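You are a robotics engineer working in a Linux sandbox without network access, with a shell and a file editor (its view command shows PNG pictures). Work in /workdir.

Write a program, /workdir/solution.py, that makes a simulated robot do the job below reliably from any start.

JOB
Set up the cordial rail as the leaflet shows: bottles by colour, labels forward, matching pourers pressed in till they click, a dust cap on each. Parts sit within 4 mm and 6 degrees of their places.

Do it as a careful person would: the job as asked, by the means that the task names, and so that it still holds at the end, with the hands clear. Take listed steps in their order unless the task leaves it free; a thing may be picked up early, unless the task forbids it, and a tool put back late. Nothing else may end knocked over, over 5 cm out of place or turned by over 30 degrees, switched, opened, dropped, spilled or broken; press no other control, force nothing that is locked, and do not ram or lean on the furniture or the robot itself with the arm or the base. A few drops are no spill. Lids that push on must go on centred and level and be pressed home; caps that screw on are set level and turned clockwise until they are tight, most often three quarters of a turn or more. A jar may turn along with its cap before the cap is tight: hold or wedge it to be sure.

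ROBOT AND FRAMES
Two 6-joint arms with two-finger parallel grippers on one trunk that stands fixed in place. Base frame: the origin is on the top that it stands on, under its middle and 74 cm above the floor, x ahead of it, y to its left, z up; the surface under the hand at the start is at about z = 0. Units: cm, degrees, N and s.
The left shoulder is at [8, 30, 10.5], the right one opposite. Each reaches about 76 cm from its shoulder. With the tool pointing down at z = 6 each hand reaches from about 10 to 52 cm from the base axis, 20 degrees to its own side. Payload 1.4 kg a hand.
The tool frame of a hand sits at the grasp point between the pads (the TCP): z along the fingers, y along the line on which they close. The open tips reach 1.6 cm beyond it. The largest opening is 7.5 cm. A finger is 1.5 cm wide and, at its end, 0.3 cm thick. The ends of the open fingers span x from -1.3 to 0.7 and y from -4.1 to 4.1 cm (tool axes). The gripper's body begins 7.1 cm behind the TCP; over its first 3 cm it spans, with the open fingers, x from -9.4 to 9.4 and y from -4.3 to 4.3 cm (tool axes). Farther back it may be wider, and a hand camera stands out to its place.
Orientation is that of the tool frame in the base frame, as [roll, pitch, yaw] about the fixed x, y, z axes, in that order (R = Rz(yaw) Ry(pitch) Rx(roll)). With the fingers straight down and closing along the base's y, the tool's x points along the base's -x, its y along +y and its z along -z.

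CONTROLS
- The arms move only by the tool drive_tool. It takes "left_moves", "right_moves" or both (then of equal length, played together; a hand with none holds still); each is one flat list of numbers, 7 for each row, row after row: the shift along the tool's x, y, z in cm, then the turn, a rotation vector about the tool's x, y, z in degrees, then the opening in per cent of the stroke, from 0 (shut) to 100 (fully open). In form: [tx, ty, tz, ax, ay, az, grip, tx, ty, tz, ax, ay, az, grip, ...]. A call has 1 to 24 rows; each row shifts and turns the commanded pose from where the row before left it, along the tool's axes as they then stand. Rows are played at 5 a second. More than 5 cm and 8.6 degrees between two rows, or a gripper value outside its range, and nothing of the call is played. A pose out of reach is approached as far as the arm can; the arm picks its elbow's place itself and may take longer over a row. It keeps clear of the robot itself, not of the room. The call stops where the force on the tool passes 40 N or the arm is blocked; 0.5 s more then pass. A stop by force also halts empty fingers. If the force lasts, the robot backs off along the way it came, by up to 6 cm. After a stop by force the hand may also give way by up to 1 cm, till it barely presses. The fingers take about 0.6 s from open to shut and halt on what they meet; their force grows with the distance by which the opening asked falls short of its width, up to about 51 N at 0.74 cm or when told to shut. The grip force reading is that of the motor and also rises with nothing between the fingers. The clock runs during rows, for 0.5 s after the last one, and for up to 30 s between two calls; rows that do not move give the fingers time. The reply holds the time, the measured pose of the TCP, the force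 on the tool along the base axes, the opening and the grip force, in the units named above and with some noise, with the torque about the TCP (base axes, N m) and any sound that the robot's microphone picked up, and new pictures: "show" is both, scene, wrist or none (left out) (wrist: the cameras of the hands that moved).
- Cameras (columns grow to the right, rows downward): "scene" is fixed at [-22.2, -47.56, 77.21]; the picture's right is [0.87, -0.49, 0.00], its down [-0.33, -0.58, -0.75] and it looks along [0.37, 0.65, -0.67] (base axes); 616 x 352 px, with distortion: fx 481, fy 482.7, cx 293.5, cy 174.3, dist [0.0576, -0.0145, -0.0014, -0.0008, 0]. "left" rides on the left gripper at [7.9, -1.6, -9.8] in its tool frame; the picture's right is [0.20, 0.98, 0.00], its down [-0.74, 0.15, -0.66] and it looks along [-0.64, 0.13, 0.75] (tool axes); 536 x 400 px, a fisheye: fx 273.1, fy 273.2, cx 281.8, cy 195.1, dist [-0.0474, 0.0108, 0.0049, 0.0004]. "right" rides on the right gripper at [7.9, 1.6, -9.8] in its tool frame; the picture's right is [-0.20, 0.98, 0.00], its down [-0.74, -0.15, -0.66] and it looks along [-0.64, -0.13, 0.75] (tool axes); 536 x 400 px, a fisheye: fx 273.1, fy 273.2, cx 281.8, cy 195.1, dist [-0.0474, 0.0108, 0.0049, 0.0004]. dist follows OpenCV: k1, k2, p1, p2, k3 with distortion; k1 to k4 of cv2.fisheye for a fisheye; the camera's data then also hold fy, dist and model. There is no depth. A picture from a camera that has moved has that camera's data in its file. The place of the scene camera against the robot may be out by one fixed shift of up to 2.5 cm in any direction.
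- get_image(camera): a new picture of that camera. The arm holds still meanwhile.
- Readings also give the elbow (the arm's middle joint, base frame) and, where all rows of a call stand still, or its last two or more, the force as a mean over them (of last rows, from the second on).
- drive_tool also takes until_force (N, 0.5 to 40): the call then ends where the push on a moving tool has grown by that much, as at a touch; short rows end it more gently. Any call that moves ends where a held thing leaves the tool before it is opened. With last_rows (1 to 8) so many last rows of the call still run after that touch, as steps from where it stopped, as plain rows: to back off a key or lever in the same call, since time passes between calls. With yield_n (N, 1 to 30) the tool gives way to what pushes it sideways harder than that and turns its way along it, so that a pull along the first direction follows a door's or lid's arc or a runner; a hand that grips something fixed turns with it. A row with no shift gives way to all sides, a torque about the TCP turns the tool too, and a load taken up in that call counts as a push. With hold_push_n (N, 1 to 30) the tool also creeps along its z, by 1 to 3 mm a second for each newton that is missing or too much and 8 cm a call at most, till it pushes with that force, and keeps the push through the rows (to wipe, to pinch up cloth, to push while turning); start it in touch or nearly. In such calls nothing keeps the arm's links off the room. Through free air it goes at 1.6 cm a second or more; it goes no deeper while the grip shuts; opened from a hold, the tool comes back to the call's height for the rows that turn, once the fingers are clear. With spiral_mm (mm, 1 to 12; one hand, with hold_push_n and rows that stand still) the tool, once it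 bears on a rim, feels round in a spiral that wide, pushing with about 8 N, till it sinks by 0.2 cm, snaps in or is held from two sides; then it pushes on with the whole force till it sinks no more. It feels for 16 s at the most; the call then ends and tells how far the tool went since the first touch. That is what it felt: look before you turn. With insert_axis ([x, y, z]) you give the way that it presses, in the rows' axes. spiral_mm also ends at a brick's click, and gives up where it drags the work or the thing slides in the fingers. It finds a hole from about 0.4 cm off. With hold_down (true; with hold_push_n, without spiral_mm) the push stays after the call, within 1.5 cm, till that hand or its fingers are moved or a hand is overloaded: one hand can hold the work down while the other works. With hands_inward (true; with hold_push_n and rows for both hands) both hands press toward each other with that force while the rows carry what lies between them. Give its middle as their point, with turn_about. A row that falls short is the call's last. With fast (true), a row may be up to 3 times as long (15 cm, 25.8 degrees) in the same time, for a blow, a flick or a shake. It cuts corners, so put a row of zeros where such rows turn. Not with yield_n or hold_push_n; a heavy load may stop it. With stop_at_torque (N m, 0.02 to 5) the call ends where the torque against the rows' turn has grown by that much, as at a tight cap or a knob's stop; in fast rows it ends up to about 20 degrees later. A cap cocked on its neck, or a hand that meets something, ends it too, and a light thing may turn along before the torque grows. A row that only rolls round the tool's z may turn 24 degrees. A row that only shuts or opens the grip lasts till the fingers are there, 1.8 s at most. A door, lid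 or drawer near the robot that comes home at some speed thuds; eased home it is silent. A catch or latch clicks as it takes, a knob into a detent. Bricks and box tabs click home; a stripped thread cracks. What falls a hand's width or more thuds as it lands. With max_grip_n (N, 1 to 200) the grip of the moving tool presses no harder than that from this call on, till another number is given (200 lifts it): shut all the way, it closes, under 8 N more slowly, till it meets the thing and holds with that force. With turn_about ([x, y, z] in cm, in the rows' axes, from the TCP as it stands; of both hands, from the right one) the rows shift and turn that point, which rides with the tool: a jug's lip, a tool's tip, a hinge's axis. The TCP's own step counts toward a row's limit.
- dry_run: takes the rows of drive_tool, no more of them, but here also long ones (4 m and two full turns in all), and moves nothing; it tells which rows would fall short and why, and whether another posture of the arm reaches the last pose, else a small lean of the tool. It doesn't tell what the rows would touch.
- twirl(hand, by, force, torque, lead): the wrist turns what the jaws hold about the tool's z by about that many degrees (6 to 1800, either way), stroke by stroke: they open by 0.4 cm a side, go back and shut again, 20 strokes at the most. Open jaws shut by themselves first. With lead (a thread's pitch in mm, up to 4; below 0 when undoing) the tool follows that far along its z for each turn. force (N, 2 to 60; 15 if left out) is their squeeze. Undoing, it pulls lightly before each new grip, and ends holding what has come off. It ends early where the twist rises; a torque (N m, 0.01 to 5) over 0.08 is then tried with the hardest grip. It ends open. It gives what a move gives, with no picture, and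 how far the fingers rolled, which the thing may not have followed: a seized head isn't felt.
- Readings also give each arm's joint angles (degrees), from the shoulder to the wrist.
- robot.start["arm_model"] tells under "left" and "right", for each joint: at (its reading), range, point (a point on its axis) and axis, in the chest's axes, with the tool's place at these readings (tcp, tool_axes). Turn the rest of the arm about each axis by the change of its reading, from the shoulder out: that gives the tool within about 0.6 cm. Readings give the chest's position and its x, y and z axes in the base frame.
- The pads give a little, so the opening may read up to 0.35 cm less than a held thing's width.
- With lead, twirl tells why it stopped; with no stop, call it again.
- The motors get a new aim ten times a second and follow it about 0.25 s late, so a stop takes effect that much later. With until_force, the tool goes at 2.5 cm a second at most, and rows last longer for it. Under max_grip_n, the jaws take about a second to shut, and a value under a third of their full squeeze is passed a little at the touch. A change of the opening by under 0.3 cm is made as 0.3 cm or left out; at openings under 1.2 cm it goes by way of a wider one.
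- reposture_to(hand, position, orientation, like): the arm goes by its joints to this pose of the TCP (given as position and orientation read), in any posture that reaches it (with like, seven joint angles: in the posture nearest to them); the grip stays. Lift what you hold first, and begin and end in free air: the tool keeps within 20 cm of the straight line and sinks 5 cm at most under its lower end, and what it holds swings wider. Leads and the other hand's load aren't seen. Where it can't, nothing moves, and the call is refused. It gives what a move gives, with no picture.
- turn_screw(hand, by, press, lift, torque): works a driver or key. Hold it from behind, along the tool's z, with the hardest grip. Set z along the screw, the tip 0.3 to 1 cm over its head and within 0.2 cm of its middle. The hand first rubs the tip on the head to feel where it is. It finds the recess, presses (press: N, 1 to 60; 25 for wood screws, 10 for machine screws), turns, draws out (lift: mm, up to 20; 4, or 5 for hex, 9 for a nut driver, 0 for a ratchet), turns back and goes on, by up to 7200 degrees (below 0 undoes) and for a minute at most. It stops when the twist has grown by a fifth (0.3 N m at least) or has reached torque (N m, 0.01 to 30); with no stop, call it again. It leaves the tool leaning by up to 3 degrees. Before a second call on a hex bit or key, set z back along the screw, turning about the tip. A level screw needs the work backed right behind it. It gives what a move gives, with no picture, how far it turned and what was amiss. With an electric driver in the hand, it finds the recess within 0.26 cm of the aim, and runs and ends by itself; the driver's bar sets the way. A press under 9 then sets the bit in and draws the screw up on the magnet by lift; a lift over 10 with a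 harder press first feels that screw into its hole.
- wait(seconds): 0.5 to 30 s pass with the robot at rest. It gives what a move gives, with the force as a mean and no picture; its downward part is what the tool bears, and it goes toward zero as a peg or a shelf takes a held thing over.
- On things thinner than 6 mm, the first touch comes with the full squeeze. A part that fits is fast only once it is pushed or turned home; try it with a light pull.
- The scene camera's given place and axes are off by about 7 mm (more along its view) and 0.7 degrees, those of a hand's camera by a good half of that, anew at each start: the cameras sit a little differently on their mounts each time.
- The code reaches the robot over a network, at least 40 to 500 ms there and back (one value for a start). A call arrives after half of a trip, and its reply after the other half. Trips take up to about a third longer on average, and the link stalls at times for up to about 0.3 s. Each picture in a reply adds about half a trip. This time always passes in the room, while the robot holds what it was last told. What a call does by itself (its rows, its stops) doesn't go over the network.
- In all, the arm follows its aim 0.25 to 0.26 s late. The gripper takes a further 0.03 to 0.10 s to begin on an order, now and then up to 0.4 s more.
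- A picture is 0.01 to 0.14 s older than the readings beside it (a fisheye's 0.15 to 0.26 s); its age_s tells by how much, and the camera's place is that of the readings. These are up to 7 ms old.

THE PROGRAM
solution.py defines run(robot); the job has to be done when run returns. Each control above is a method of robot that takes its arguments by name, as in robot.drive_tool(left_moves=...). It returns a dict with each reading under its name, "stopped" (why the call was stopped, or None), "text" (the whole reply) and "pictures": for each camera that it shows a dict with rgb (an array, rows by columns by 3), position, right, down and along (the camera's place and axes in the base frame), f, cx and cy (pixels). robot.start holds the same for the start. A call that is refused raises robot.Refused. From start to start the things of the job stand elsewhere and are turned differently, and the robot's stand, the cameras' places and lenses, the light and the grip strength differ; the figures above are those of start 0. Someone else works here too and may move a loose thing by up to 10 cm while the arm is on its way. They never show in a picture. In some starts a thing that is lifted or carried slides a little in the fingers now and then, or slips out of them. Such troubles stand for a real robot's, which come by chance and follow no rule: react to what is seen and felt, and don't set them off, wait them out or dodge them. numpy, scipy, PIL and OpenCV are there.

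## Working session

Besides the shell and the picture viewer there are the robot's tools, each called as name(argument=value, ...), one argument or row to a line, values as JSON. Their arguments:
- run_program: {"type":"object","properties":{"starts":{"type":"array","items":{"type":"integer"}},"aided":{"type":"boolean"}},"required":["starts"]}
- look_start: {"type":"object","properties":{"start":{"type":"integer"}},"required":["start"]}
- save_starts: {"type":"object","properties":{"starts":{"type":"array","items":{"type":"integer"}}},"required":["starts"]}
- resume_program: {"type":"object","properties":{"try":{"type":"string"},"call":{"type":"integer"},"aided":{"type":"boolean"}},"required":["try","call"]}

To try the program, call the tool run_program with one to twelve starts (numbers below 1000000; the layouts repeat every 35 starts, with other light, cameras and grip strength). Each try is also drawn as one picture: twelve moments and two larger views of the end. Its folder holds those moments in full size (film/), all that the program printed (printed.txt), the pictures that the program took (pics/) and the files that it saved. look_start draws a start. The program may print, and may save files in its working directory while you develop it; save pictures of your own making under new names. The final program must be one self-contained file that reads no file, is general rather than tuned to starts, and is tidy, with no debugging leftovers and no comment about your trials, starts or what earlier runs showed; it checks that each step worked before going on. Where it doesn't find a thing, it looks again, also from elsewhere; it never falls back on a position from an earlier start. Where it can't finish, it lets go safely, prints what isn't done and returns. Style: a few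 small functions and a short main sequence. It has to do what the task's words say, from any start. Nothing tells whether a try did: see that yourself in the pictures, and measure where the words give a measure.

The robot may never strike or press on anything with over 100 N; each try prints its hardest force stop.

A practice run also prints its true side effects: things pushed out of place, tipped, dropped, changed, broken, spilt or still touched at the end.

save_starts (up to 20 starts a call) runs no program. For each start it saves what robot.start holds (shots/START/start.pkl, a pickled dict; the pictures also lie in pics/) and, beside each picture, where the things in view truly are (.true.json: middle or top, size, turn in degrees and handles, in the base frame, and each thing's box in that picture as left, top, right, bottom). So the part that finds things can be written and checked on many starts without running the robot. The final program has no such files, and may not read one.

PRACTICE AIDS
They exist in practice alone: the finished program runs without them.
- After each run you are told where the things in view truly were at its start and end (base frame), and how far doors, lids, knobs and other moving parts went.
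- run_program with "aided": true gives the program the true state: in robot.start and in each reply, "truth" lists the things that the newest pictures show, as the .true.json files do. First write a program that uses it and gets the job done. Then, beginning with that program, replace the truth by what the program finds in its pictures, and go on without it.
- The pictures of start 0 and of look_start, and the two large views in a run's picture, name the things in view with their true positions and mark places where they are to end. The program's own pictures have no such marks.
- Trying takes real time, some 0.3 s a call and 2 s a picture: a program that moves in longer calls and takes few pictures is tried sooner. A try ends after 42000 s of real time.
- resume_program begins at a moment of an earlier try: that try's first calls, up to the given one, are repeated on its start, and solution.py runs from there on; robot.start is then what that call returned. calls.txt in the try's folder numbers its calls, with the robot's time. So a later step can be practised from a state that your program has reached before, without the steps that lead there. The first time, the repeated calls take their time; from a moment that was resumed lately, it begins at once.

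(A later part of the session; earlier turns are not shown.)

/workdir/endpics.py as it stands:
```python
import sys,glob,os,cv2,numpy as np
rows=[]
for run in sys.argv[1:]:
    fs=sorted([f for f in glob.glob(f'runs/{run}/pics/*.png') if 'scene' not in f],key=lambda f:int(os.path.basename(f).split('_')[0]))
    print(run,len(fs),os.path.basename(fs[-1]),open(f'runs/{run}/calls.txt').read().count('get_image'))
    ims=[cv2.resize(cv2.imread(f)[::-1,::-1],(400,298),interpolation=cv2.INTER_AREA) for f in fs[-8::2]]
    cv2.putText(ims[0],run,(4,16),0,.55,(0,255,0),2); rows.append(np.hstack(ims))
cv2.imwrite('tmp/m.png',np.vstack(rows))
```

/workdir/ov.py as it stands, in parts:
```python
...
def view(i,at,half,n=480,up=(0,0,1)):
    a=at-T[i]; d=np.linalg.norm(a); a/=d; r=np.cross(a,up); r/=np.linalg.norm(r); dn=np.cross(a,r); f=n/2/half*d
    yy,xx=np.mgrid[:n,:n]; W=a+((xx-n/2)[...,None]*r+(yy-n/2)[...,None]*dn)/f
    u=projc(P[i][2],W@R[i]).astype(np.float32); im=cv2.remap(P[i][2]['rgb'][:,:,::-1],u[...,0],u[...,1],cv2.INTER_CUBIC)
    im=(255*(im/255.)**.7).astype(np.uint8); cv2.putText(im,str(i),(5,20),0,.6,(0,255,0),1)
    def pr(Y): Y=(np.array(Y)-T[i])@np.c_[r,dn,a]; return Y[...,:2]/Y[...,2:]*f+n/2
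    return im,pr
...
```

View /workdir/tmp/m.png

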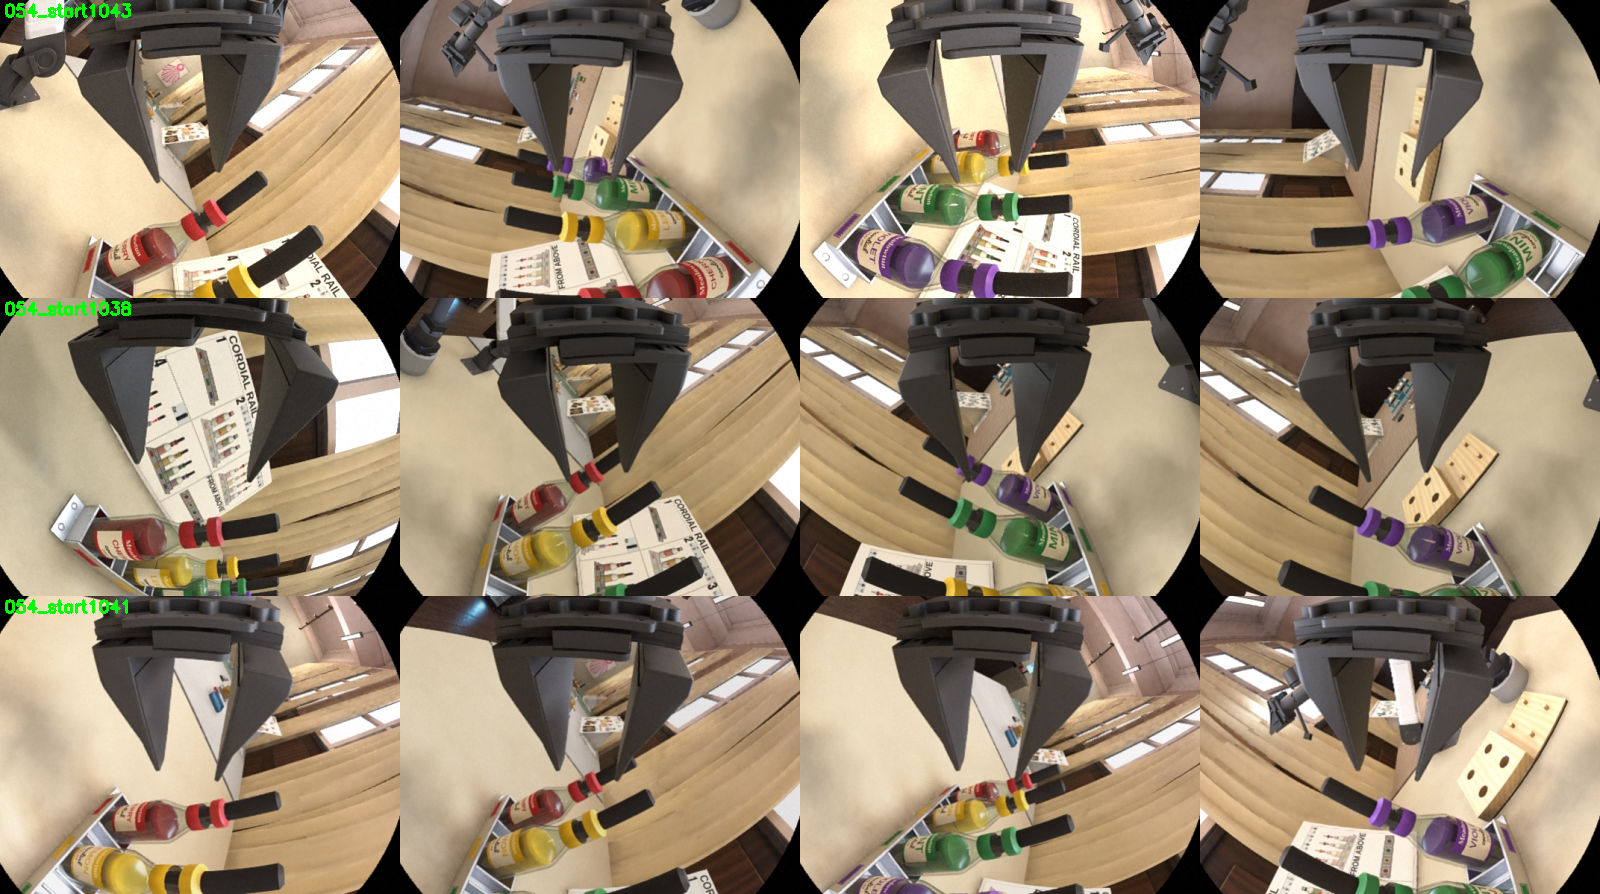

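View /workdir/runs/054_start1038/film.png

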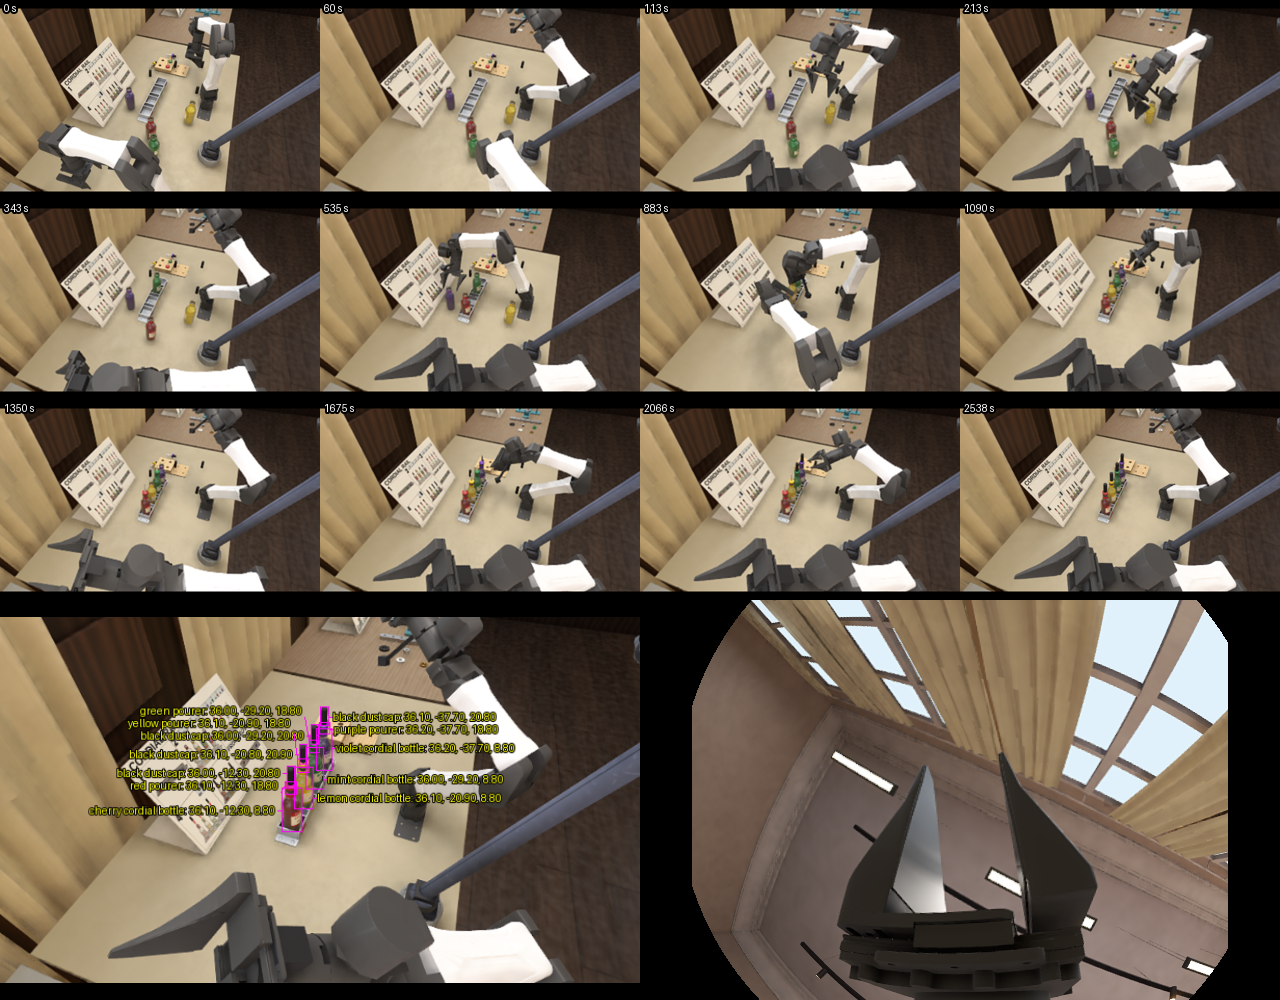

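View /workdir/runs/054_start1041/film.png

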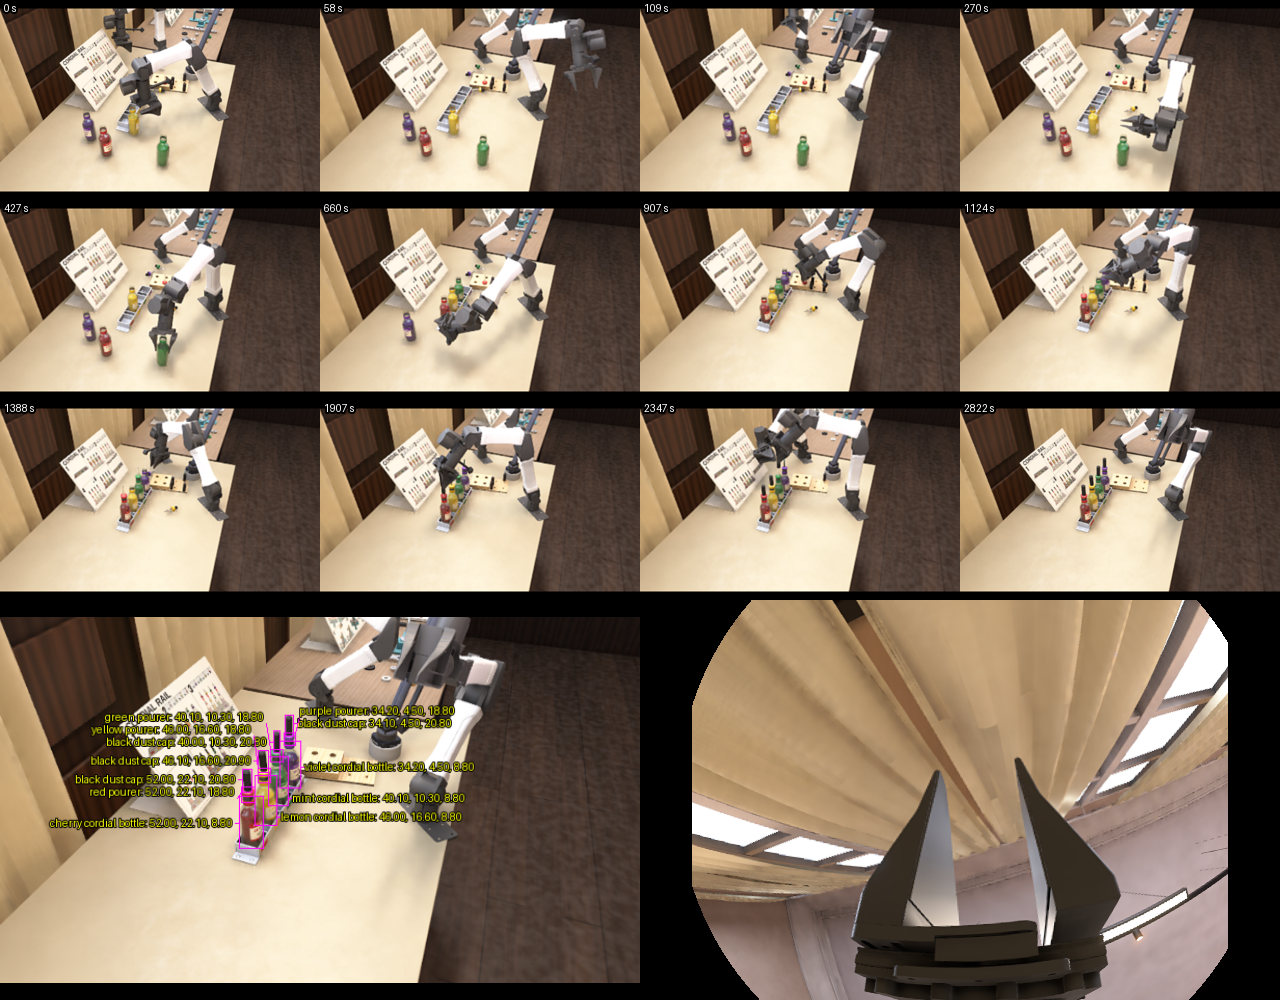

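run_program(
  starts=[1044,1045,1046,1047,1048,1049,1050,1051],
)

```text
start 1044: the program ran to its end; ended at 2542 s after 1262 calls; force stops 0; side effects: none; picture: runs/055_start1044/film.png
truly, at the start (base frame, cm): cherry cordial bottle middle [43.0, 58.8, 8.3], turned -86.0 degrees; black dust cap middle [17.7, 1.6, 3.4], turned 126.0 degrees; lemon cordial bottle middle [15.3, 35.7, 8.3], turned -146.0 degrees; black dust cap middle [20.8, -15.8, 2.6], turned 118.0 degrees; mint cordial bottle middle [12.2, 61.0, 8.3], turned 88.0 degrees; black dust cap middle [13.2, -1.0, 3.4], turned -79.0 degrees; violet cordial bottle middle [23.5, 47.3, 8.3], turned -178.0 degrees; black dust cap middle [25.2, -19.7, 2.6], turned 101.0 degrees; red pourer middle [24.0, 1.2, 4.8], turned -79.0 degrees; yellow pourer middle [34.5, 1.4, 1.5], turned -74.0 degrees; green pourer middle [29.3, -10.9, 1.5], turned 71.0 degrees; purple pourer middle [42.6, -15.5, 1.5], turned 13.0 degrees; leaflet middle [54.5, 24.1, 13.3], turned -76.0 degrees; pourer holder middle [22.1, -2.3, 1.5], turned -79.0 degrees
truly, at the end (base frame, cm): cherry cordial bottle middle [30.9, 37.4, 8.8], turned -90.0 degrees; black dust cap middle [31.0, 12.4, 20.8], turned 88.0 degrees; lemon cordial bottle middle [31.2, 29.4, 8.8], turned -91.0 degrees; black dust cap middle [31.2, 29.4, 20.8], turned 146.0 degrees; mint cordial bottle middle [30.9, 20.8, 8.8], turned -90.0 degrees; black dust cap middle [30.8, 20.8, 20.8], turned -57.0 degrees; violet cordial bottle middle [31.1, 12.3, 8.8], turned -89.0 degrees; black dust cap middle [31.0, 37.4, 20.8], turned 139.0 degrees; red pourer middle [30.9, 37.4, 18.8], turned -22.0 degrees; yellow pourer middle [31.2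, 29.4, 18.8], turned -133.0 degrees; green pourer middle [30.9, 20.8, 18.8], turned -117.0 degrees; purple pourer middle [31.1, 12.3, 18.8], turned -112.0 degrees
The rail is set up.

start 1045: the program ran to its end; ended at 2845 s after 1370 calls; force stops 0; side effects: none; picture: runs/055_start1045/film.png
truly, at the start (base frame, cm): cherry cordial bottle middle [22.0, 63.3, 8.3], turned -51.0 degrees; black dust cap middle [19.5, 0.1, 3.4], turned 10.0 degrees; lemon cordial bottle middle [16.7, 40.3, 8.3], turned 58.0 degrees; black dust cap middle [16.0, -17.7, 2.6], turned -120.0 degrees; mint cordial bottle middle [0.7, 54.0, 8.3], turned -22.0 degrees; black dust cap middle [7.3, 8.2, 2.6], turned -39.0 degrees; violet cordial bottle middle [25.0, 54.5, 8.3], turned -5.0 degrees; black dust cap middle [14.7, -7.3, 3.4], turned -90.0 degrees; red pourer middle [25.7, -1.4, 4.8], turned -90.0 degrees; yellow pourer middle [40.6, -7.1, 1.5], turned 38.0 degrees; green pourer middle [22.4, -18.6, 1.5], turned -6.0 degrees; purple pourer middle [40.9, -13.3, 1.5], turned 45.0 degrees; leaflet middle [47.0, 35.8, 13.3], turned -89.0 degrees; pourer holder middle [23.2, -4.4, 1.5], turned -90.0 degrees
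truly, at the end (base frame, cm): cherry cordial bottle middle [26.0, 37.7, 8.8], turned -87.0 degrees; black dust cap middle [26.0, 20.6, 20.8], turned 45.0 degrees; lemon cordial bottle middle [25.9, 29.0, 8.8], turned -89.0 degrees; black dust cap middle [26.0, 37.7, 20.8], turned -33.0 degrees; mint cordial bottle middle [26.0, 20.6, 8.8], turned -89.0 degrees; black dust cap middle [26.0, 12.3, 20.8], turned 3.0 degrees; violet cordial bottle middle [26.0, 12.3, 8.8], turned -90.0 degrees; black dust cap middle [25.8, 29.0, 20.8], turned -6.0 degrees; red pourer middle [26.0, 37.7, 18.8], turned -22.0 degrees; yellow pourer middle [25.9, 29.0, 18.8], turned -126.0 degrees; green pourer middle [26.0, 20.6, 18.8], turned -112.0 degrees; purple pourer middle [26.0, 12.3, 18.8], turned -103.0 degrees
The rail is set up.

start 1046: the program ran to its end; ended at 4408 s after 1783 calls; force stops 0; side effects: none; picture: runs/055_start1046/film.png
truly, at the start (base frame, cm): cherry cordial bottle middle [24.3, 60.1, 8.3], turned 130.0 degrees; black dust cap middle [33.0, 7.8, 2.6], turned 8.0 degrees; lemon cordial bottle middle [12.4, 50.3, 8.3], turned -70.0 degrees; black dust cap middle [20.5, -14.0, 3.4], turned -90.0 degrees; mint cordial bottle middle [4.5, 59.4, 8.3], turned 113.0 degrees; black dust cap middle [17.4, -6.3, 3.4], turned 178.0 degrees; violet cordial bottle middle [31.5, 48.9, 8.3], turned -50.0 degrees; black dust cap middle [7.7, -17.9, 2.6], turned -145.0 degrees; red pourer middle [26.5, -8.0, 4.8], turned -90.0 degrees; yellow pourer middle [30.5, -1.3, 1.5], turned 50.0 degrees; green pourer middle [26.9, -21.3, 1.5], turned -162.0 degrees; purple pourer middle [38.3, -10.8, 1.5], turned -47.0 degrees; leaflet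 middle [49.7, 26.1, 13.3], turned -88.0 degrees; pourer holder middle [24.0, -11.0, 1.5], turned -90.0 degrees
truly, at the end (base frame, cm): cherry cordial bottle middle [26.1, 32.7, 8.8], turned -91.0 degrees; black dust cap middle [26.2, 16.0, 20.8], turned -40.0 degrees; lemon cordial bottle middle [25.8, 24.3, 8.8], turned -90.0 degrees; black dust cap middle [25.8, 24.3, 20.8], turned -36.0 degrees; mint cordial bottle middle [26.2, 15.9, 8.8], turned -89.0 degrees; black dust cap middle [26.0, 32.7, 20.8], turned -97.0 degrees; violet cordial bottle middle [26.2, 7.3, 8.8], turned -91.0 degrees; black dust cap middle [26.2, 7.3, 20.8], turned -97.0 degrees; red pourer middle [26.1, 32.7, 18.8], turned -8.0 degrees; yellow pourer middle [25.8, 24.3, 18.8], turned -96.0 degrees; green pourer middle [26.2, 15.9, 18.8], turned 84.0 degrees; purple pourer middle [26.2, 7.3, 18.8], turned -121.0 degrees
Setback: stopped in row 8 (left hand): the held thing left the tool; the commanded pose is now the measured one
Setback: the green pourer is not between the fingers
Setback: the cap is not where it was
The rail is set up.

start 1047: the program ran to its end; ended at 3349 s after 1434 calls; force stops 0; side effects: none; picture: runs/055_start1047/film.png
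truly, at the start (base frame, cm): cherry cordial bottle middle [32.1, 50.0, 8.3], turned 175.0 degrees; black dust cap middle [43.6, -5.5, 2.6], turned -32.0 degrees; lemon cordial bottle middle [34.8, 39.3, 8.3], turned -164.0 degrees; black dust cap middle [25.1, -28.6, 0.9], turned -4.0 degrees; mint cordial bottle middle [23.8, 58.5, 8.3], turned 54.0 degrees; black dust cap middle [22.2, -16.0, 3.4], turned -96.0 degrees; violet cordial bottle middle [45.2, 30.4, 8.3], turned 145.0 degrees; black dust cap middle [21.6, -21.9, 3.4], turned -96.0 degrees; red pourer middle [33.1, -17.1, 4.8], turned -96.0 degrees; yellow pourer middle [50.4, -10.1, 1.5], turned -156.0 degrees; green pourer middle [34.0, -27.9, 1.5], turned 14.0 degrees; purple pourer middle [48.0, -26.5, 1.5], turned 50.0 degrees; pourer holder middle [30.3, -19.8, 1.5], turned -96.0 degrees; leaflet middle [60.9, 17.1, 13.3], turned -90.0 degrees
truly, at the end (base frame, cm): cherry cordial bottle middle [36.1, 27.5, 8.8], turned -90.0 degrees; black dust cap middle [36.1, 10.9, 20.8], turned -13.0 degrees; lemon cordial bottle middle [36.0, 19.1, 8.8], turned -89.0 degrees; black dust cap middle [36.1, 2.4, 20.8], turned -66.0 degrees; mint cordial bottle middle [36.1, 10.8, 8.8], turned -94.0 degrees; black dust cap middle [36.0, 27.4, 20.8], turned -61.0 degrees; violet cordial bottle middle [36.1, 2.4, 8.8], turned -91.0 degrees; black dust cap middle [35.9, 19.1, 20.8], turned -96.0 degrees; red pourer middle [36.1, 27.5, 18.8], turned -62.0 degrees; yellow pourer middle [36.0, 19.1, 18.8], turned 105.0 degrees; green pourer middle [36.1, 10.8, 18.8], turned -152.0 degrees; purple pourer middle [36.1, 2.4, 18.8], turned -124.0 degrees
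Setback: stopped in row 24 (right hand): the held thing left the tool; the commanded pose is now the measured one
Setback: the cap had to be searched for
The rail is set up.

start 1048: the program ran to its end; ended at 13993 s after 1975 calls; force stops 0; side effects: cordial lemon is still touched; picture: runs/055_start1048/film.png
truly, at the start (base frame, cm): cherry cordial bottle middle [17.7, 5.2, 8.3], turned 23.0 degrees; black dust cap middle [5.6, -49.3, 3.4], turned -79.0 degrees; lemon cordial bottle middle [-13.2, -8.0, 8.3], turned -153.0 degrees; black dust cap middle [0.7, -68.6, 2.6], turned -34.0 degrees; mint cordial bottle middle [-3.8, 9.8, 8.3], turned -60.0 degrees; black dust cap middle [-0.3, -49.4, 3.4], turned -73.0 degrees; violet cordial bottle middle [20.9, -4.7, 8.3], turned -156.0 degrees; black dust cap middle [4.0, -55.7, 3.4], turned -2.0 degrees; red pourer middle [11.5, -48.2, 4.8], turned -79.0 degrees; yellow pourer middle [24.4, -49.1, 1.5], turned -180.0 degrees; purple pourer middle [18.3, -67.5, 1.5], turned -61.0 degrees; leaflet middle [42.5, -16.1, 13.3], turned -91.0 degrees; pourer holder middle [9.6, -51.6, 1.5], turned -79.0 degrees
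truly, at the end (base frame, cm): cherry cordial bottle middle [16.0, -12.3, 8.8], turned -89.0 degrees; black dust cap middle [35.6, -67.6, 2.6], turned 103.0 degrees; lemon cordial bottle middle [-15.2, -6.8, 16.3], turned -152.0 degrees; black dust cap middle [24.8, -2.6, 2.6], turned 117.0 degrees; mint cordial bottle middle [15.9, -29.2, 8.8], turned -91.0 degrees; black dust cap middle [16.2, -37.5, 20.8], turned -121.0 degrees; violet cordial bottle middle [16.1, -37.4, 8.8], turned -91.0 degrees; black dust cap middle [37.2, 19.0, 0.9], turned -34.0 degrees; yellow pourer middle [24.4, -49.1, 1.5], turned -180.0 degrees; purple pourer middle [16.1, -37.4, 18.8], turned 105.0 degrees
s no free way
Setback: the left arm finds no free way
While freeing the hands: the left arm finds no free way
While freeing the hands: the left arm finds no free way
While freeing the hands: the left arm finds no free way
While freeing the hands: the left arm finds no free way
While freeing the hands: the left arm finds no free way
While freeing the hands: the left arm finds no free way
Setback: the left arm finds no free way
While freeing the hands: the left arm finds no free way
While freeing the hands: the left arm finds no free way
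While freeing the hands: the left arm finds no free way
While freeing the hands: the left arm finds no free way
While freeing the hands: the left arm finds no free way
While freeing the hands: the left arm finds no free way
Setback: the left arm finds no free way
While freeing the hands: the left arm finds no free way
While freeing the hands: the left arm finds no free way
While freeing the hands: the left arm finds no free way
While freeing the hands: the left arm finds no free way
While freeing the hands: the left arm finds no free way
While freeing the hands: the left arm finds no free way
Setback: the left arm finds no free way
While freeing the hands: the left arm finds no free way
While freeing the hands: the left arm finds no free way
While freeing the hands: the left arm finds no free way
While freeing the hands: the left arm finds no free way
While freeing the hands: the left arm finds no free way
While freeing the hands: the left arm finds no free way
Setback: the left arm finds no free way
While freeing the hands: the left arm finds no free way
While freeing the hands: the left arm finds no free way
While freeing the hands: the left arm finds no free way
While freeing the hands: the left arm finds no free way
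While freeing the hands: the left arm finds no free way
While freeing the hands: the left arm finds no free way
Setback: the left arm finds no free way
While freeing the hands: the left arm finds no free way
While freeing the hands: the left arm finds no free way
While freeing the hands: the left arm finds no free way
While freeing the hands: the left arm finds no free way
While freeing the hands: the left arm finds no free way
While freeing the hands: the left arm finds no free way
Not done: the pourer of the red cordial, the cap of the red cordial, the bottle of the yellow cordial, the pourer of the yellow cordial, the cap of the yellow cordial, the pourer of the green cordial, the cap of the green cordial

start 1049: the program ran to its end; ended at 2949 s after 1336 calls; force stops 0; side effects: none; picture: runs/055_start1049/film.png
truly, at the start (base frame, cm): cherry cordial bottle middle [31.0, 52.2, 8.3], turned -178.0 degrees; black dust cap middle [22.3, -7.7, 3.4], turned 141.0 degrees; lemon cordial bottle middle [21.0, 38.0, 8.3], turned 39.0 degrees; black dust cap middle [29.7, -23.8, 2.6], turned -65.0 degrees; mint cordial bottle middle [14.8, 51.5, 8.3], turned -58.0 degrees; black dust cap middle [20.5, -3.2, 3.4], turned -112.0 degrees; violet cordial bottle middle [37.3, 36.2, 8.3], turned -56.0 degrees; black dust cap middle [24.3, -23.8, 2.6], turned 12.0 degrees; red pourer middle [30.2, -1.8, 1.4], turned -130.0 degrees; yellow pourer middle [35.9, -9.3, 4.8], turned -112.0 degrees; green pourer middle [30.3, -18.7, 1.5], turned 165.0 degrees; purple pourer middle [37.8, -17.2, 1.5], turned -125.0 degrees; leaflet middle [59.2, 17.8, 13.3], turned -95.0 degrees; pourer holder middle [27.3, -9.1, 1.5], turned -112.0 degrees
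truly, at the end (base frame, cm): cherry cordial bottle middle [35.9, 27.6, 8.8], turned -91.0 degrees; lemon cordial bottle middle [35.8, 19.3, 8.8], turned -90.0 degrees; black dust cap middle [35.9, 2.5, 20.8], turned -54.0 degrees; mint cordial bottle middle [36.0, 10.6, 8.8], turned -91.0 degrees; violet cordial bottle middle [36.0, 2.4, 8.8], turned -90.0 degrees; black dust cap middle [36.0, 10.6, 20.8], turned 23.0 degrees; green pourer middle [36.0, 10.6, 18.8], turned -122.0 degrees; purple pourer middle [36.0, 2.4, 18.8], turned 99.0 degrees
The rail is set up.

start 1050: the program ran to its end; ended at 3260 s after 1618 calls; force stops 0; side effects: none; picture: runs/055_start1050/film.png
truly, at the start (base frame, cm): cherry cordial bottle middle [23.0, 60.1, 8.3], turned 82.0 degrees; black dust cap middle [6.5, 14.3, 2.6], turned 86.0 degrees; lemon cordial bottle middle [7.3, 50.7, 8.3], turned -171.0 degrees; black dust cap middle [15.3, -11.4, 3.4], turned 71.0 degrees; mint cordial bottle middle [8.7, 59.5, 8.3], turned -173.0 degrees; violet cordial bottle middle [30.8, 54.1, 8.3], turned 99.0 degrees; black dust cap middle [9.2, -12.3, 3.4], turned -91.0 degrees; red pourer middle [20.4, -6.6, 4.8], turned -91.0 degrees; yellow pourer middle [26.6, 0.5, 1.5], turned 69.0 degrees; green pourer middle [20.2, -12.6, 4.8], turned -91.0 degrees; purple pourer middle [36.1, -7.1, 1.5], turned 75.0 degrees; leaflet middle [45.2, 20.3, 13.3], turned -84.0 degrees; pourer holder middle [17.8, -9.5, 1.5], turned -91.0 degrees
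truly, at the end (base frame, cm): cherry cordial bottle middle [21.1, 37.5, 8.8], turned -88.0 degrees; black dust cap middle [20.8, 20.8, 20.8], turned 43.0 degrees; lemon cordial bottle middle [20.9, 29.3, 8.8], turned -90.0 degrees; black dust cap middle [21.1, 12.4, 20.8], turned 147.0 degrees; mint cordial bottle middle [20.8, 20.7, 8.8], turned -90.0 degrees; black dust cap middle [20.7, 29.2, 20.9], turned -21.0 degrees; violet cordial bottle middle [21.1, 12.3, 8.8], turned -90.0 degrees; black dust cap middle [21.0, 37.5, 20.8], turned 55.0 degrees; red pourer middle [21.1, 37.5, 18.8], turned -3.0 degrees; yellow pourer middle [20.9, 29.3, 18.8], turned -57.0 degrees; green pourer middle [20.8, 20.7, 18.8], turned -107.0 degrees; purple pourer middle [21.1, 12.3, 18.8], turned -104.0 degrees
Setback: a pose is out of reach
The rail is set up.

start 1051: the program ran to its end; ended at 3333 s after 1430 calls; force stops 0; side effects: none; picture: runs/055_start1051/film.png
truly, at the start (base frame, cm): cherry cordial bottle middle [34.4, 66.0, 8.3], turned 106.0 degrees; black dust cap middle [16.4, 4.0, 3.4], turned -107.0 degrees; lemon cordial bottle middle [23.8, 43.7, 8.3], turned 132.0 degrees; black dust cap middle [39.7, -16.6, 2.6], turned -23.0 degrees; mint cordial bottle middle [26.2, 58.0, 8.3], turned 115.0 degrees; black dust cap middle [11.6, 5.4, 3.4], turned -107.0 degrees; violet cordial bottle middle [40.3, 51.5, 8.3], turned 64.0 degrees; black dust cap middle [21.5, -14.1, 2.6], turned -104.0 degrees; red pourer middle [22.2, 2.3, 4.8], turned -107.0 degrees; yellow pourer middle [29.1, 4.7, 1.4], turned 85.0 degrees; green pourer middle [45.0, -16.5, 1.5], turned 7.0 degrees; purple pourer middle [33.1, -3.4, 1.5],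 turned 46.0 degrees; leaflet middle [54.6, 21.4, 13.3], turned -90.0 degrees; pourer holder middle [18.9, 0.1, 1.5], turned -107.0 degrees
truly, at the end (base frame, cm): cherry cordial bottle middle [30.9, 37.8, 8.8], turned -87.0 degrees; black dust cap middle [30.8, 12.6, 20.8], turned -140.0 degrees; lemon cordial bottle middle [30.8, 29.2, 8.8], turned -89.0 degrees; black dust cap middle [30.8, 29.1, 20.8], turned 51.0 degrees; mint cordial bottle middle [31.0, 20.8, 8.8], turned -92.0 degrees; black dust cap middle [30.9, 20.8, 20.8], turned -84.0 degrees; violet cordial bottle middle [30.9, 12.6, 8.8], turned -89.0 degrees; black dust cap middle [30.8, 37.7, 20.8], turned -23.0 degrees; red pourer middle [30.9, 37.8, 18.8], turned -1.0 degrees; yellow pourer middle [30.8, 29.2, 18.8], turned -73.0 degrees; green pourer middle [31.0, 20.8, 18.8], turned -154.0 degrees; purple pourer middle [30.9, 12.6, 18.8], turned -116.0 degrees
The rail is set up.
```

```bash
cd /workdir
uniq -c runs/055_start1048/printed.txt | head -40; wc -l runs/055_start1048/calls.txt; tail -30 runs/055_start1048/calls.txt | cut -c1-200; python3 endpics.py 055_start1049
```

```text
      1 Setback: the left arm fell short
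      1 Setback: the cap is not where it was
      1 Setback: the cap cannot be set down as it is held
      1 Setback: the left arm finds no free way
      6 While freeing the hands: the left arm finds no free way
      1 Setback: the left arm finds no free way
      6 While freeing the hands: the left arm finds no free way
      1 Setback: the left arm finds no free way
      6 While freeing the hands: the left arm finds no free way
      1 Setback: the left arm finds no free way
      6 While freeing the hands: the left arm finds no free way
      1 Setback: the left arm finds no free way
      6 While freeing the hands: the left arm finds no free way
      1 Setback: the left arm finds no free way
      6 While freeing the hands: the left arm finds no free way
      1 Setback: the left arm finds no free way
      6 While freeing the hands: the left arm finds no free way
      1 Setback: the left arm finds no free way
      6 While freeing the hands: the left arm finds no free way
      1 Setback: the left arm finds no free way
      6 While freeing the hands: the left arm finds no free way
      1 Setback: the left arm finds no free way
      6 While freeing the hands: the left arm finds no free way
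      1 Setback: the left arm finds no free way
      6 While freeing the hands: the left arm finds no free way
      1 Setback: the left arm finds no free way
      6 While freeing the hands: the left arm finds no free way
      1 Setback: the left arm finds no free way
      6 While freeing the hands: the left arm finds no free way
      1 Setback: the left arm finds no free way
      6 While freeing the hands: the left arm finds no free way
      1 Setback: the left arm finds no free way
      6 While freeing the hands: the left arm finds no free way
      1 Setback: the left arm finds no free way
      6 While freeing the hands: the left arm finds no free way
      1 Setback: the left arm finds no free way
      6 While freeing the hands: the left arm finds no free way
      1 Setback: the left arm finds no free way
      6 While freeing the hands: the left arm finds no free way
      1 Setback: the left arm finds no free way
1975 runs/055_start1048/calls.txt
1946 13678.8 s drive_tool
1947 13701.0 s reposture_to
1948 13733.9 s drive_tool
1949 13734.8 s reposture_to
1950 13735.6 s reposture_to
1951 13739.3 s drive_tool
1952 13758.4 s reposture_to
1953 13776.7 s reposture_to
1954 13777.6 s reposture_to
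1955 13797.6 s reposture_to
1956 13818.5 s drive_tool
1957 13819.4 s reposture_to
1958 13820.2 s reposture_to
1959 13823.1 s drive_tool
1960 13839.9 s reposture_to
1961 13872.8 s drive_tool
1962 13873.6 s reposture_to
1963 13874.5 s reposture_to
1964 13877.6 s drive_tool
1965 13894.1 s reposture_to
1966 13918.5 s drive_tool
1967 13919.5 s reposture_to
1968 13920.4 s reposture_to
1969 13923.5 s drive_tool
1970 13942.8 s reposture_to
1971 13967.0 s drive_tool
1972 13967.8 s reposture_to
1973 13968.7 s reposture_to
1974 13971.7 s drive_tool
1975 13993.0 s reposture_to
055_start1049 322 1406_left.png 320
```

View /workdir/runs/055_start1048/film.png

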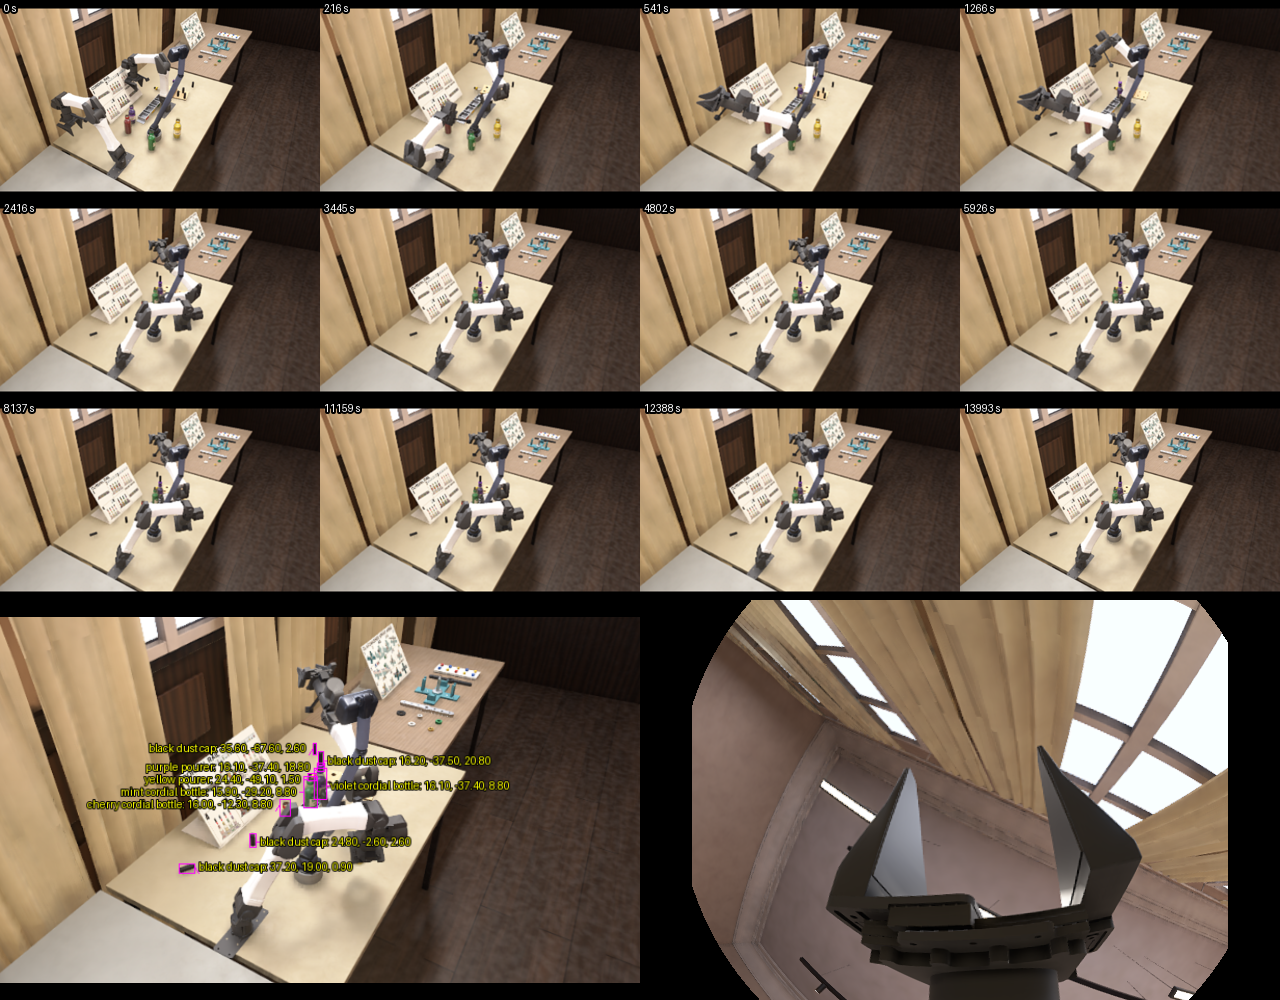

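View /workdir/tmp/m.png

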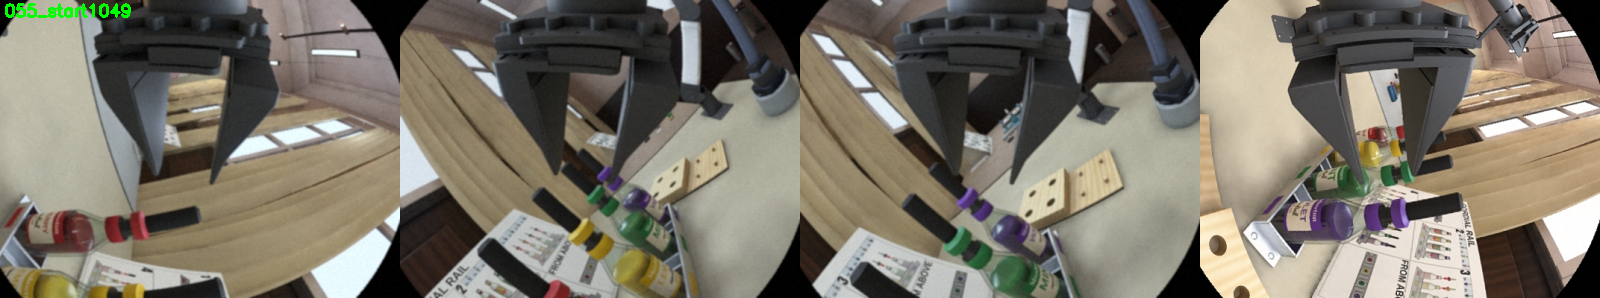

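```bash
cd /workdir && wc -l p/* && grep -n "^def \|^class \|^    def " solution.py | tr '\n' ' ' | cut -c1-12000; cat fin.py; cat ed.py
```

```text
   206 p/a_geom.py
   185 p/b_arm.py
   149 p/c_view.py
   258 p/d_see.py
   192 p/e_find.py
   217 p/f_move.py
   235 p/g_choose.py
   237 p/h_handle.py
   264 p/i_main.py
    12 p/x_caps.py
    21 p/x_dry.py
    21 p/x_fric.py
    17 p/x_inj.py
    14 p/x_mid.py
    12 p/x_own.py
    11 p/x_run.py
     6 p/x_survey.py
    60 p/x_tap.py
  2117 total
25:class Setback(Exception): 29:class NoWay(Setback): 35:def shift(x=0.0, y=0.0, z=0.0): 42:def turn(axis, angle): 51:def nudge(step): 58:def twist(pose): 63:def apply(pose, points): 67:def unit(vectors): 71:def angle_of(y, x): 75:def wrap(angle): 79:def level(pose): 83:def grid(*axes): 89:class Solid: 95:    def distance(self, points): 100:    def hides(self, points, eye): 109:def pointing(origin, direction): 114:def rod(start, end, radius): 129:def links(base, joints): 139:def joints_for(base, tool): 154:def torques(frames, point, force): 160:def sag(joints, load=0.0): 169:def body_balls(name, gap): 192:def project(lens, points): 200:def sight_lines(lens, pixels): 218:def refined(path, step): 223:def paced(path, pace): 233:def spring(motors, load): 239:class Arm: 242:    def __init__(self, robot, name, bench): 252:    def set_errors(self, errors): 257:    def read(self, reply): 268:    def other(self): 272:    def bent(self): 276:    def joints(self): 280:    def tool(self): 283:    def leeway(self, joints): 290:    def solve(self, tools): 296:    def play(self, aims, **options): 318:    def follow(self, path, pace=3.5): 333:    def lead(self): 336:    def line_to(self, tool, step): 341:    def slide(self, tool): 345:    def expect(self, tool): 349:    def correct(self, tool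): 357:    def creep(self, tool, step, tolerance): 366:    def bear(self, load, joints): 372:    def relax(self): 379:    def grip(self, opening, force=200): 383:    def take_command(self): 402:def sample(image, pixels): 410:def hand_pixels(lens, hand, gap): 420:def open_pixels(arm, gap): 426:class View: 429:    def __init__(self, arm, rgb): 434:    def place(self, play): 441:    def pixels(self, points): 444:    def sees(self, points, solids=(), pixels=None): 451:def find_fingertips(views): 466:def features(view): 475:def matches(views): 491:def slopes(function, values): 497:def camera_poses(views, errors): 504:def sight_misses(views, pairs, errors): 513:def doubts(arm, errors): 520:def calibrate(arms, views, pairs=None): 569:class Thing: 583:    def name(self): 587:    def length(self): 591:    def middle(self): 595:    def base(self): 600:    def upright(self): 603:    def axis(self, shares): 607:    def balls(self): 611:    def solids(self): 618:def ramp(values, zero, one): 622:def ring(radius, z=0.0, angles=np.arange(7.5, 360, 15)): 626:def undazzled(rgb): 631:def table_colour(views): 639:def tints(view): 651:def evidence(views, points, solids=()): 661:def lathe_outline(profile, eye): 680:def frame_outline(pose, half_x, half_y): 687:def rail_outline(rail): 695:def outline(thing, eye): 714:def find_label(bottle, views, solids, trust): 731:def edges(thing, view, solids, reach): 753:def fit(thing, views, spread, solids=(), frame=None, reaches=(0.8, 0.4, 0.2, 0.12)): 763:    def as_seen(values): 767:    def misses(values): 771:    def residuals(values): 782:def locate(thing, views, spread, solids, frame=None, trust=0.04): 791:def aligned(view, thing, solids): 806:class Plan: 809:    def __init__(self, views, middle=(32.0, 0.0), reach=(60, 88)): 813:    def layer(self, z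): 818:    def match(self, pattern, yaw): 829:    def places(self, pattern, count, yaws=(0,)): 838:def patch(xs, ys, z): 842:def nearest_views(views, point, solids=(), count=5): 848:def find_fixture(plan, kind, pattern, yaws, slides=(0,)): 857:def find_rail(plan): 868:def find_holder(plan): 876:def spots(views, pairs): 886:def find_leaflet(rail, points): 899:def robot_solids(): 905:def likeness(thing, views, solids): 919:def guesses(plan, kind, colour): 921:    def blob(z, inner, outer, weight=1.0): 924:    def rod_at(z, xs, half, tint): 941:def rested(thing, fixtures): 949:def from_edge(rail, points): 954:def overlaps(thing, solids): 959:def find_things(plan, kind, colour, count, fixtures, solids, hints=()): 974:def find_open_end(cap, views, solids): 982:def gone(thing, view, solids): 999:class Bench: 1002:    def __init__(self, robot): 1007:    def solids(self, *ignored): 1014:def limbs(arm, joints): 1023:def unsure_zones(bench): 1027:def obstacles(bench, *ignored): 1031:def clearance(arm, joints, solids, gap, thing=None, in_hand=None, floor=0.0): 1048:def waypoints(arm, ends, count): 1056:def route(arm, goal): 1060:    def rooms(joints): 1063:    def margin(joints): 1081:def shortest_path(nodes, is_free): 1104:def mirrored(arm, joints): 1109:def park(arm): 1115:def make_room(arm, coming): 1125:def travel(arm, joints, looks=()): 1139:def back_off(arm, solids): 1150:def look(arm): 1157:def watch(view): 1165:def viewpoint(arm, things, dislike): 1188:def look_at(bench, things, earlier): 1190:    def dislike(sights): 1213:class Grip: 1228:    def holds(self): 1257:class Place: 1266:    def pose(self): 1271:class Move: 1280:def awkwardness(arm, thing, grip, tools, solids): 1297:def hold_costs(bench, thing, pose, solids, seated=False, grips=None): 1299:    def costs(arm, grip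): 1313:def label_costs(thing, spins): 1318:def label_unseen(thing): 1323:def spare_places(bench, thing, slacks=(0,)): 1338:def cheapest(bench, thing, grips, costs, place=None): 1344:def makeshifts(thing): 1353:def plan_take(bench, thing, solids): 1362:def plan_move(bench, thing, place, detours=False): 1381:def plan_clearing(bench, thing): 1392:def plugged_bottles(places): 1398:def cramped(bench, pockets): 1405:def boxed_in(bench, places): 1416:def crowding(bench, kind, places): 1418:    def cost(one): 1427:def strain(arm, thing, tools): 1434:def plan_in_seat(bench, thing): 1451:def refit(thing, view, spread=None): 1464:def refit_held(arm, views): 1466:    def slid(slide): 1469:    def fitted(thing): 1486:def holding(arm): 1490:def reach_for(move): 1495:    def measured(): 1511:def grasp(move): 1525:def carry(move): 1534:def trim(move): 1545:def press(move): 1551:def look_on(arm, things): 1560:def measure(arm, place): 1571:def hover(arm, places): 1586:def lower(arm, place, aside): 1588:    def over(height): 1606:def push_home(arm): 1618:def put(arm, place=None): 1634:def let_go(arm): 1644:def recover(arm): 1663:def lose(bench, thing): 1684:def rise(arm): 1697:def sweep(arm, aside): 1708:def find_missing(bench, plan): 1716:def take_stock(bench, aside): 1735:def search(bench): 1742:def track_holder(bench, views): 1750:def examine(bench, thing): 1768:def stack_of(bench, bottle): 1773:def misfit(thing): 1779:def judge(bench, thing, views): 1790:def inspect(bench, bottle): 1804:def places_for(bench, kind, colours=range(len(COLOURS))): 1814:def first_of(bench, pairs, places): 1820:def bring_out(bench, thing, places): 1829:def advance(bench, kind, places): 1859:def next_places(bench): 1871:def review(bench, places): 1878:def undone(bench): 1884:def clear_hands(bench): 1891:def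 attempt(step, bench, *arguments): 1909:def run(robot): 
# builds the final, self-contained solution.py from p/a..i (strips practice notes)
import glob,re,ast,collections
s=''.join(open(f).read() for f in sorted(glob.glob('/workdir/p/[a-j]_*.py')))
s=re.sub(r' +for view in views:\n +note\(.*\n','',s)
s=re.sub(r'(?m)^ +(note|state)\(.*\n','',s)
a='    work(bench)\n\n\ndef work(bench):\n'; assert a in s; s=s.replace(a,'')
T=ast.parse(s); assert not re.search(r'\b(note|state|TAP|pickle|truth|open)\(',s)
loads=collections.Counter([n.id for n in ast.walk(T) if isinstance(n,ast.Name) and isinstance(n.ctx,ast.Load)]+[n.attr for n in ast.walk(T) if isinstance(n,ast.Attribute) and isinstance(n.ctx,ast.Load)])
for n in ast.walk(T):
    if isinstance(n,(ast.FunctionDef,ast.ClassDef)) and not loads[n.name] and n.name not in('run','__init__'): print('unused def',n.name)
    if isinstance(n,ast.alias) and not loads[n.asname or n.name]: print('unused import',n.name)
    if isinstance(n,ast.Attribute) and isinstance(n.ctx,ast.Store) and not loads[n.attr]: print('unused attr',n.attr)
    if isinstance(n,ast.Name) and isinstance(n.ctx,ast.Store) and not loads[n.id] and n.id!='_': print('unused name',n.id)
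    if isinstance(n,ast.FunctionDef):
        L={m.id for m in ast.walk(n) if isinstance(m,ast.Name) and isinstance(m.ctx,ast.Load)}
        for x in {m.id for m in ast.walk(n) if isinstance(m,ast.Name) and isinstance(m.ctx,ast.Store)}|{a.arg for a in n.args.args}:
            if x not in L and x not in('_','self'): print('unused local',n.name,x)
open('/workdir/solution.py','w').write(s); open('/workdir/final.py','w').write(s)
print(len(s.split('\n')),'lines; longest',max(map(len,s.split('\n'))))
def sub(f,a,b):
    s=open(f'/workdir/p/{f}.py').read(); assert s.count(a)==1,(f,a,s.count(a)); open(f'/workdir/p/{f}.py','w').write(s.replace(a,b))
def fun(f,name,new):
    import ast
    s=open(f'/workdir/p/{f}.py').read(); L=s.split('\n'); N=[n for n in ast.walk(ast.parse(s)) if isinstance(n,(ast.FunctionDef,ast.ClassDef)) and n.name==name]; assert len(N)==1,(name,len(N)); n=N[0]
    a=min([n.lineno]+[d.lineno for d in n.decorator_list]); L[a-1:n.end_lineno]=new.strip('\n').split('\n') if new.strip() else []
    import re; open(f'/workdir/p/{f}.py','w').write(re.sub(r'\n{3,}(    (def|@))',r'\n\n\1',re.sub(r'\n{4,}','\n\n\n','\n'.join(L))))
```

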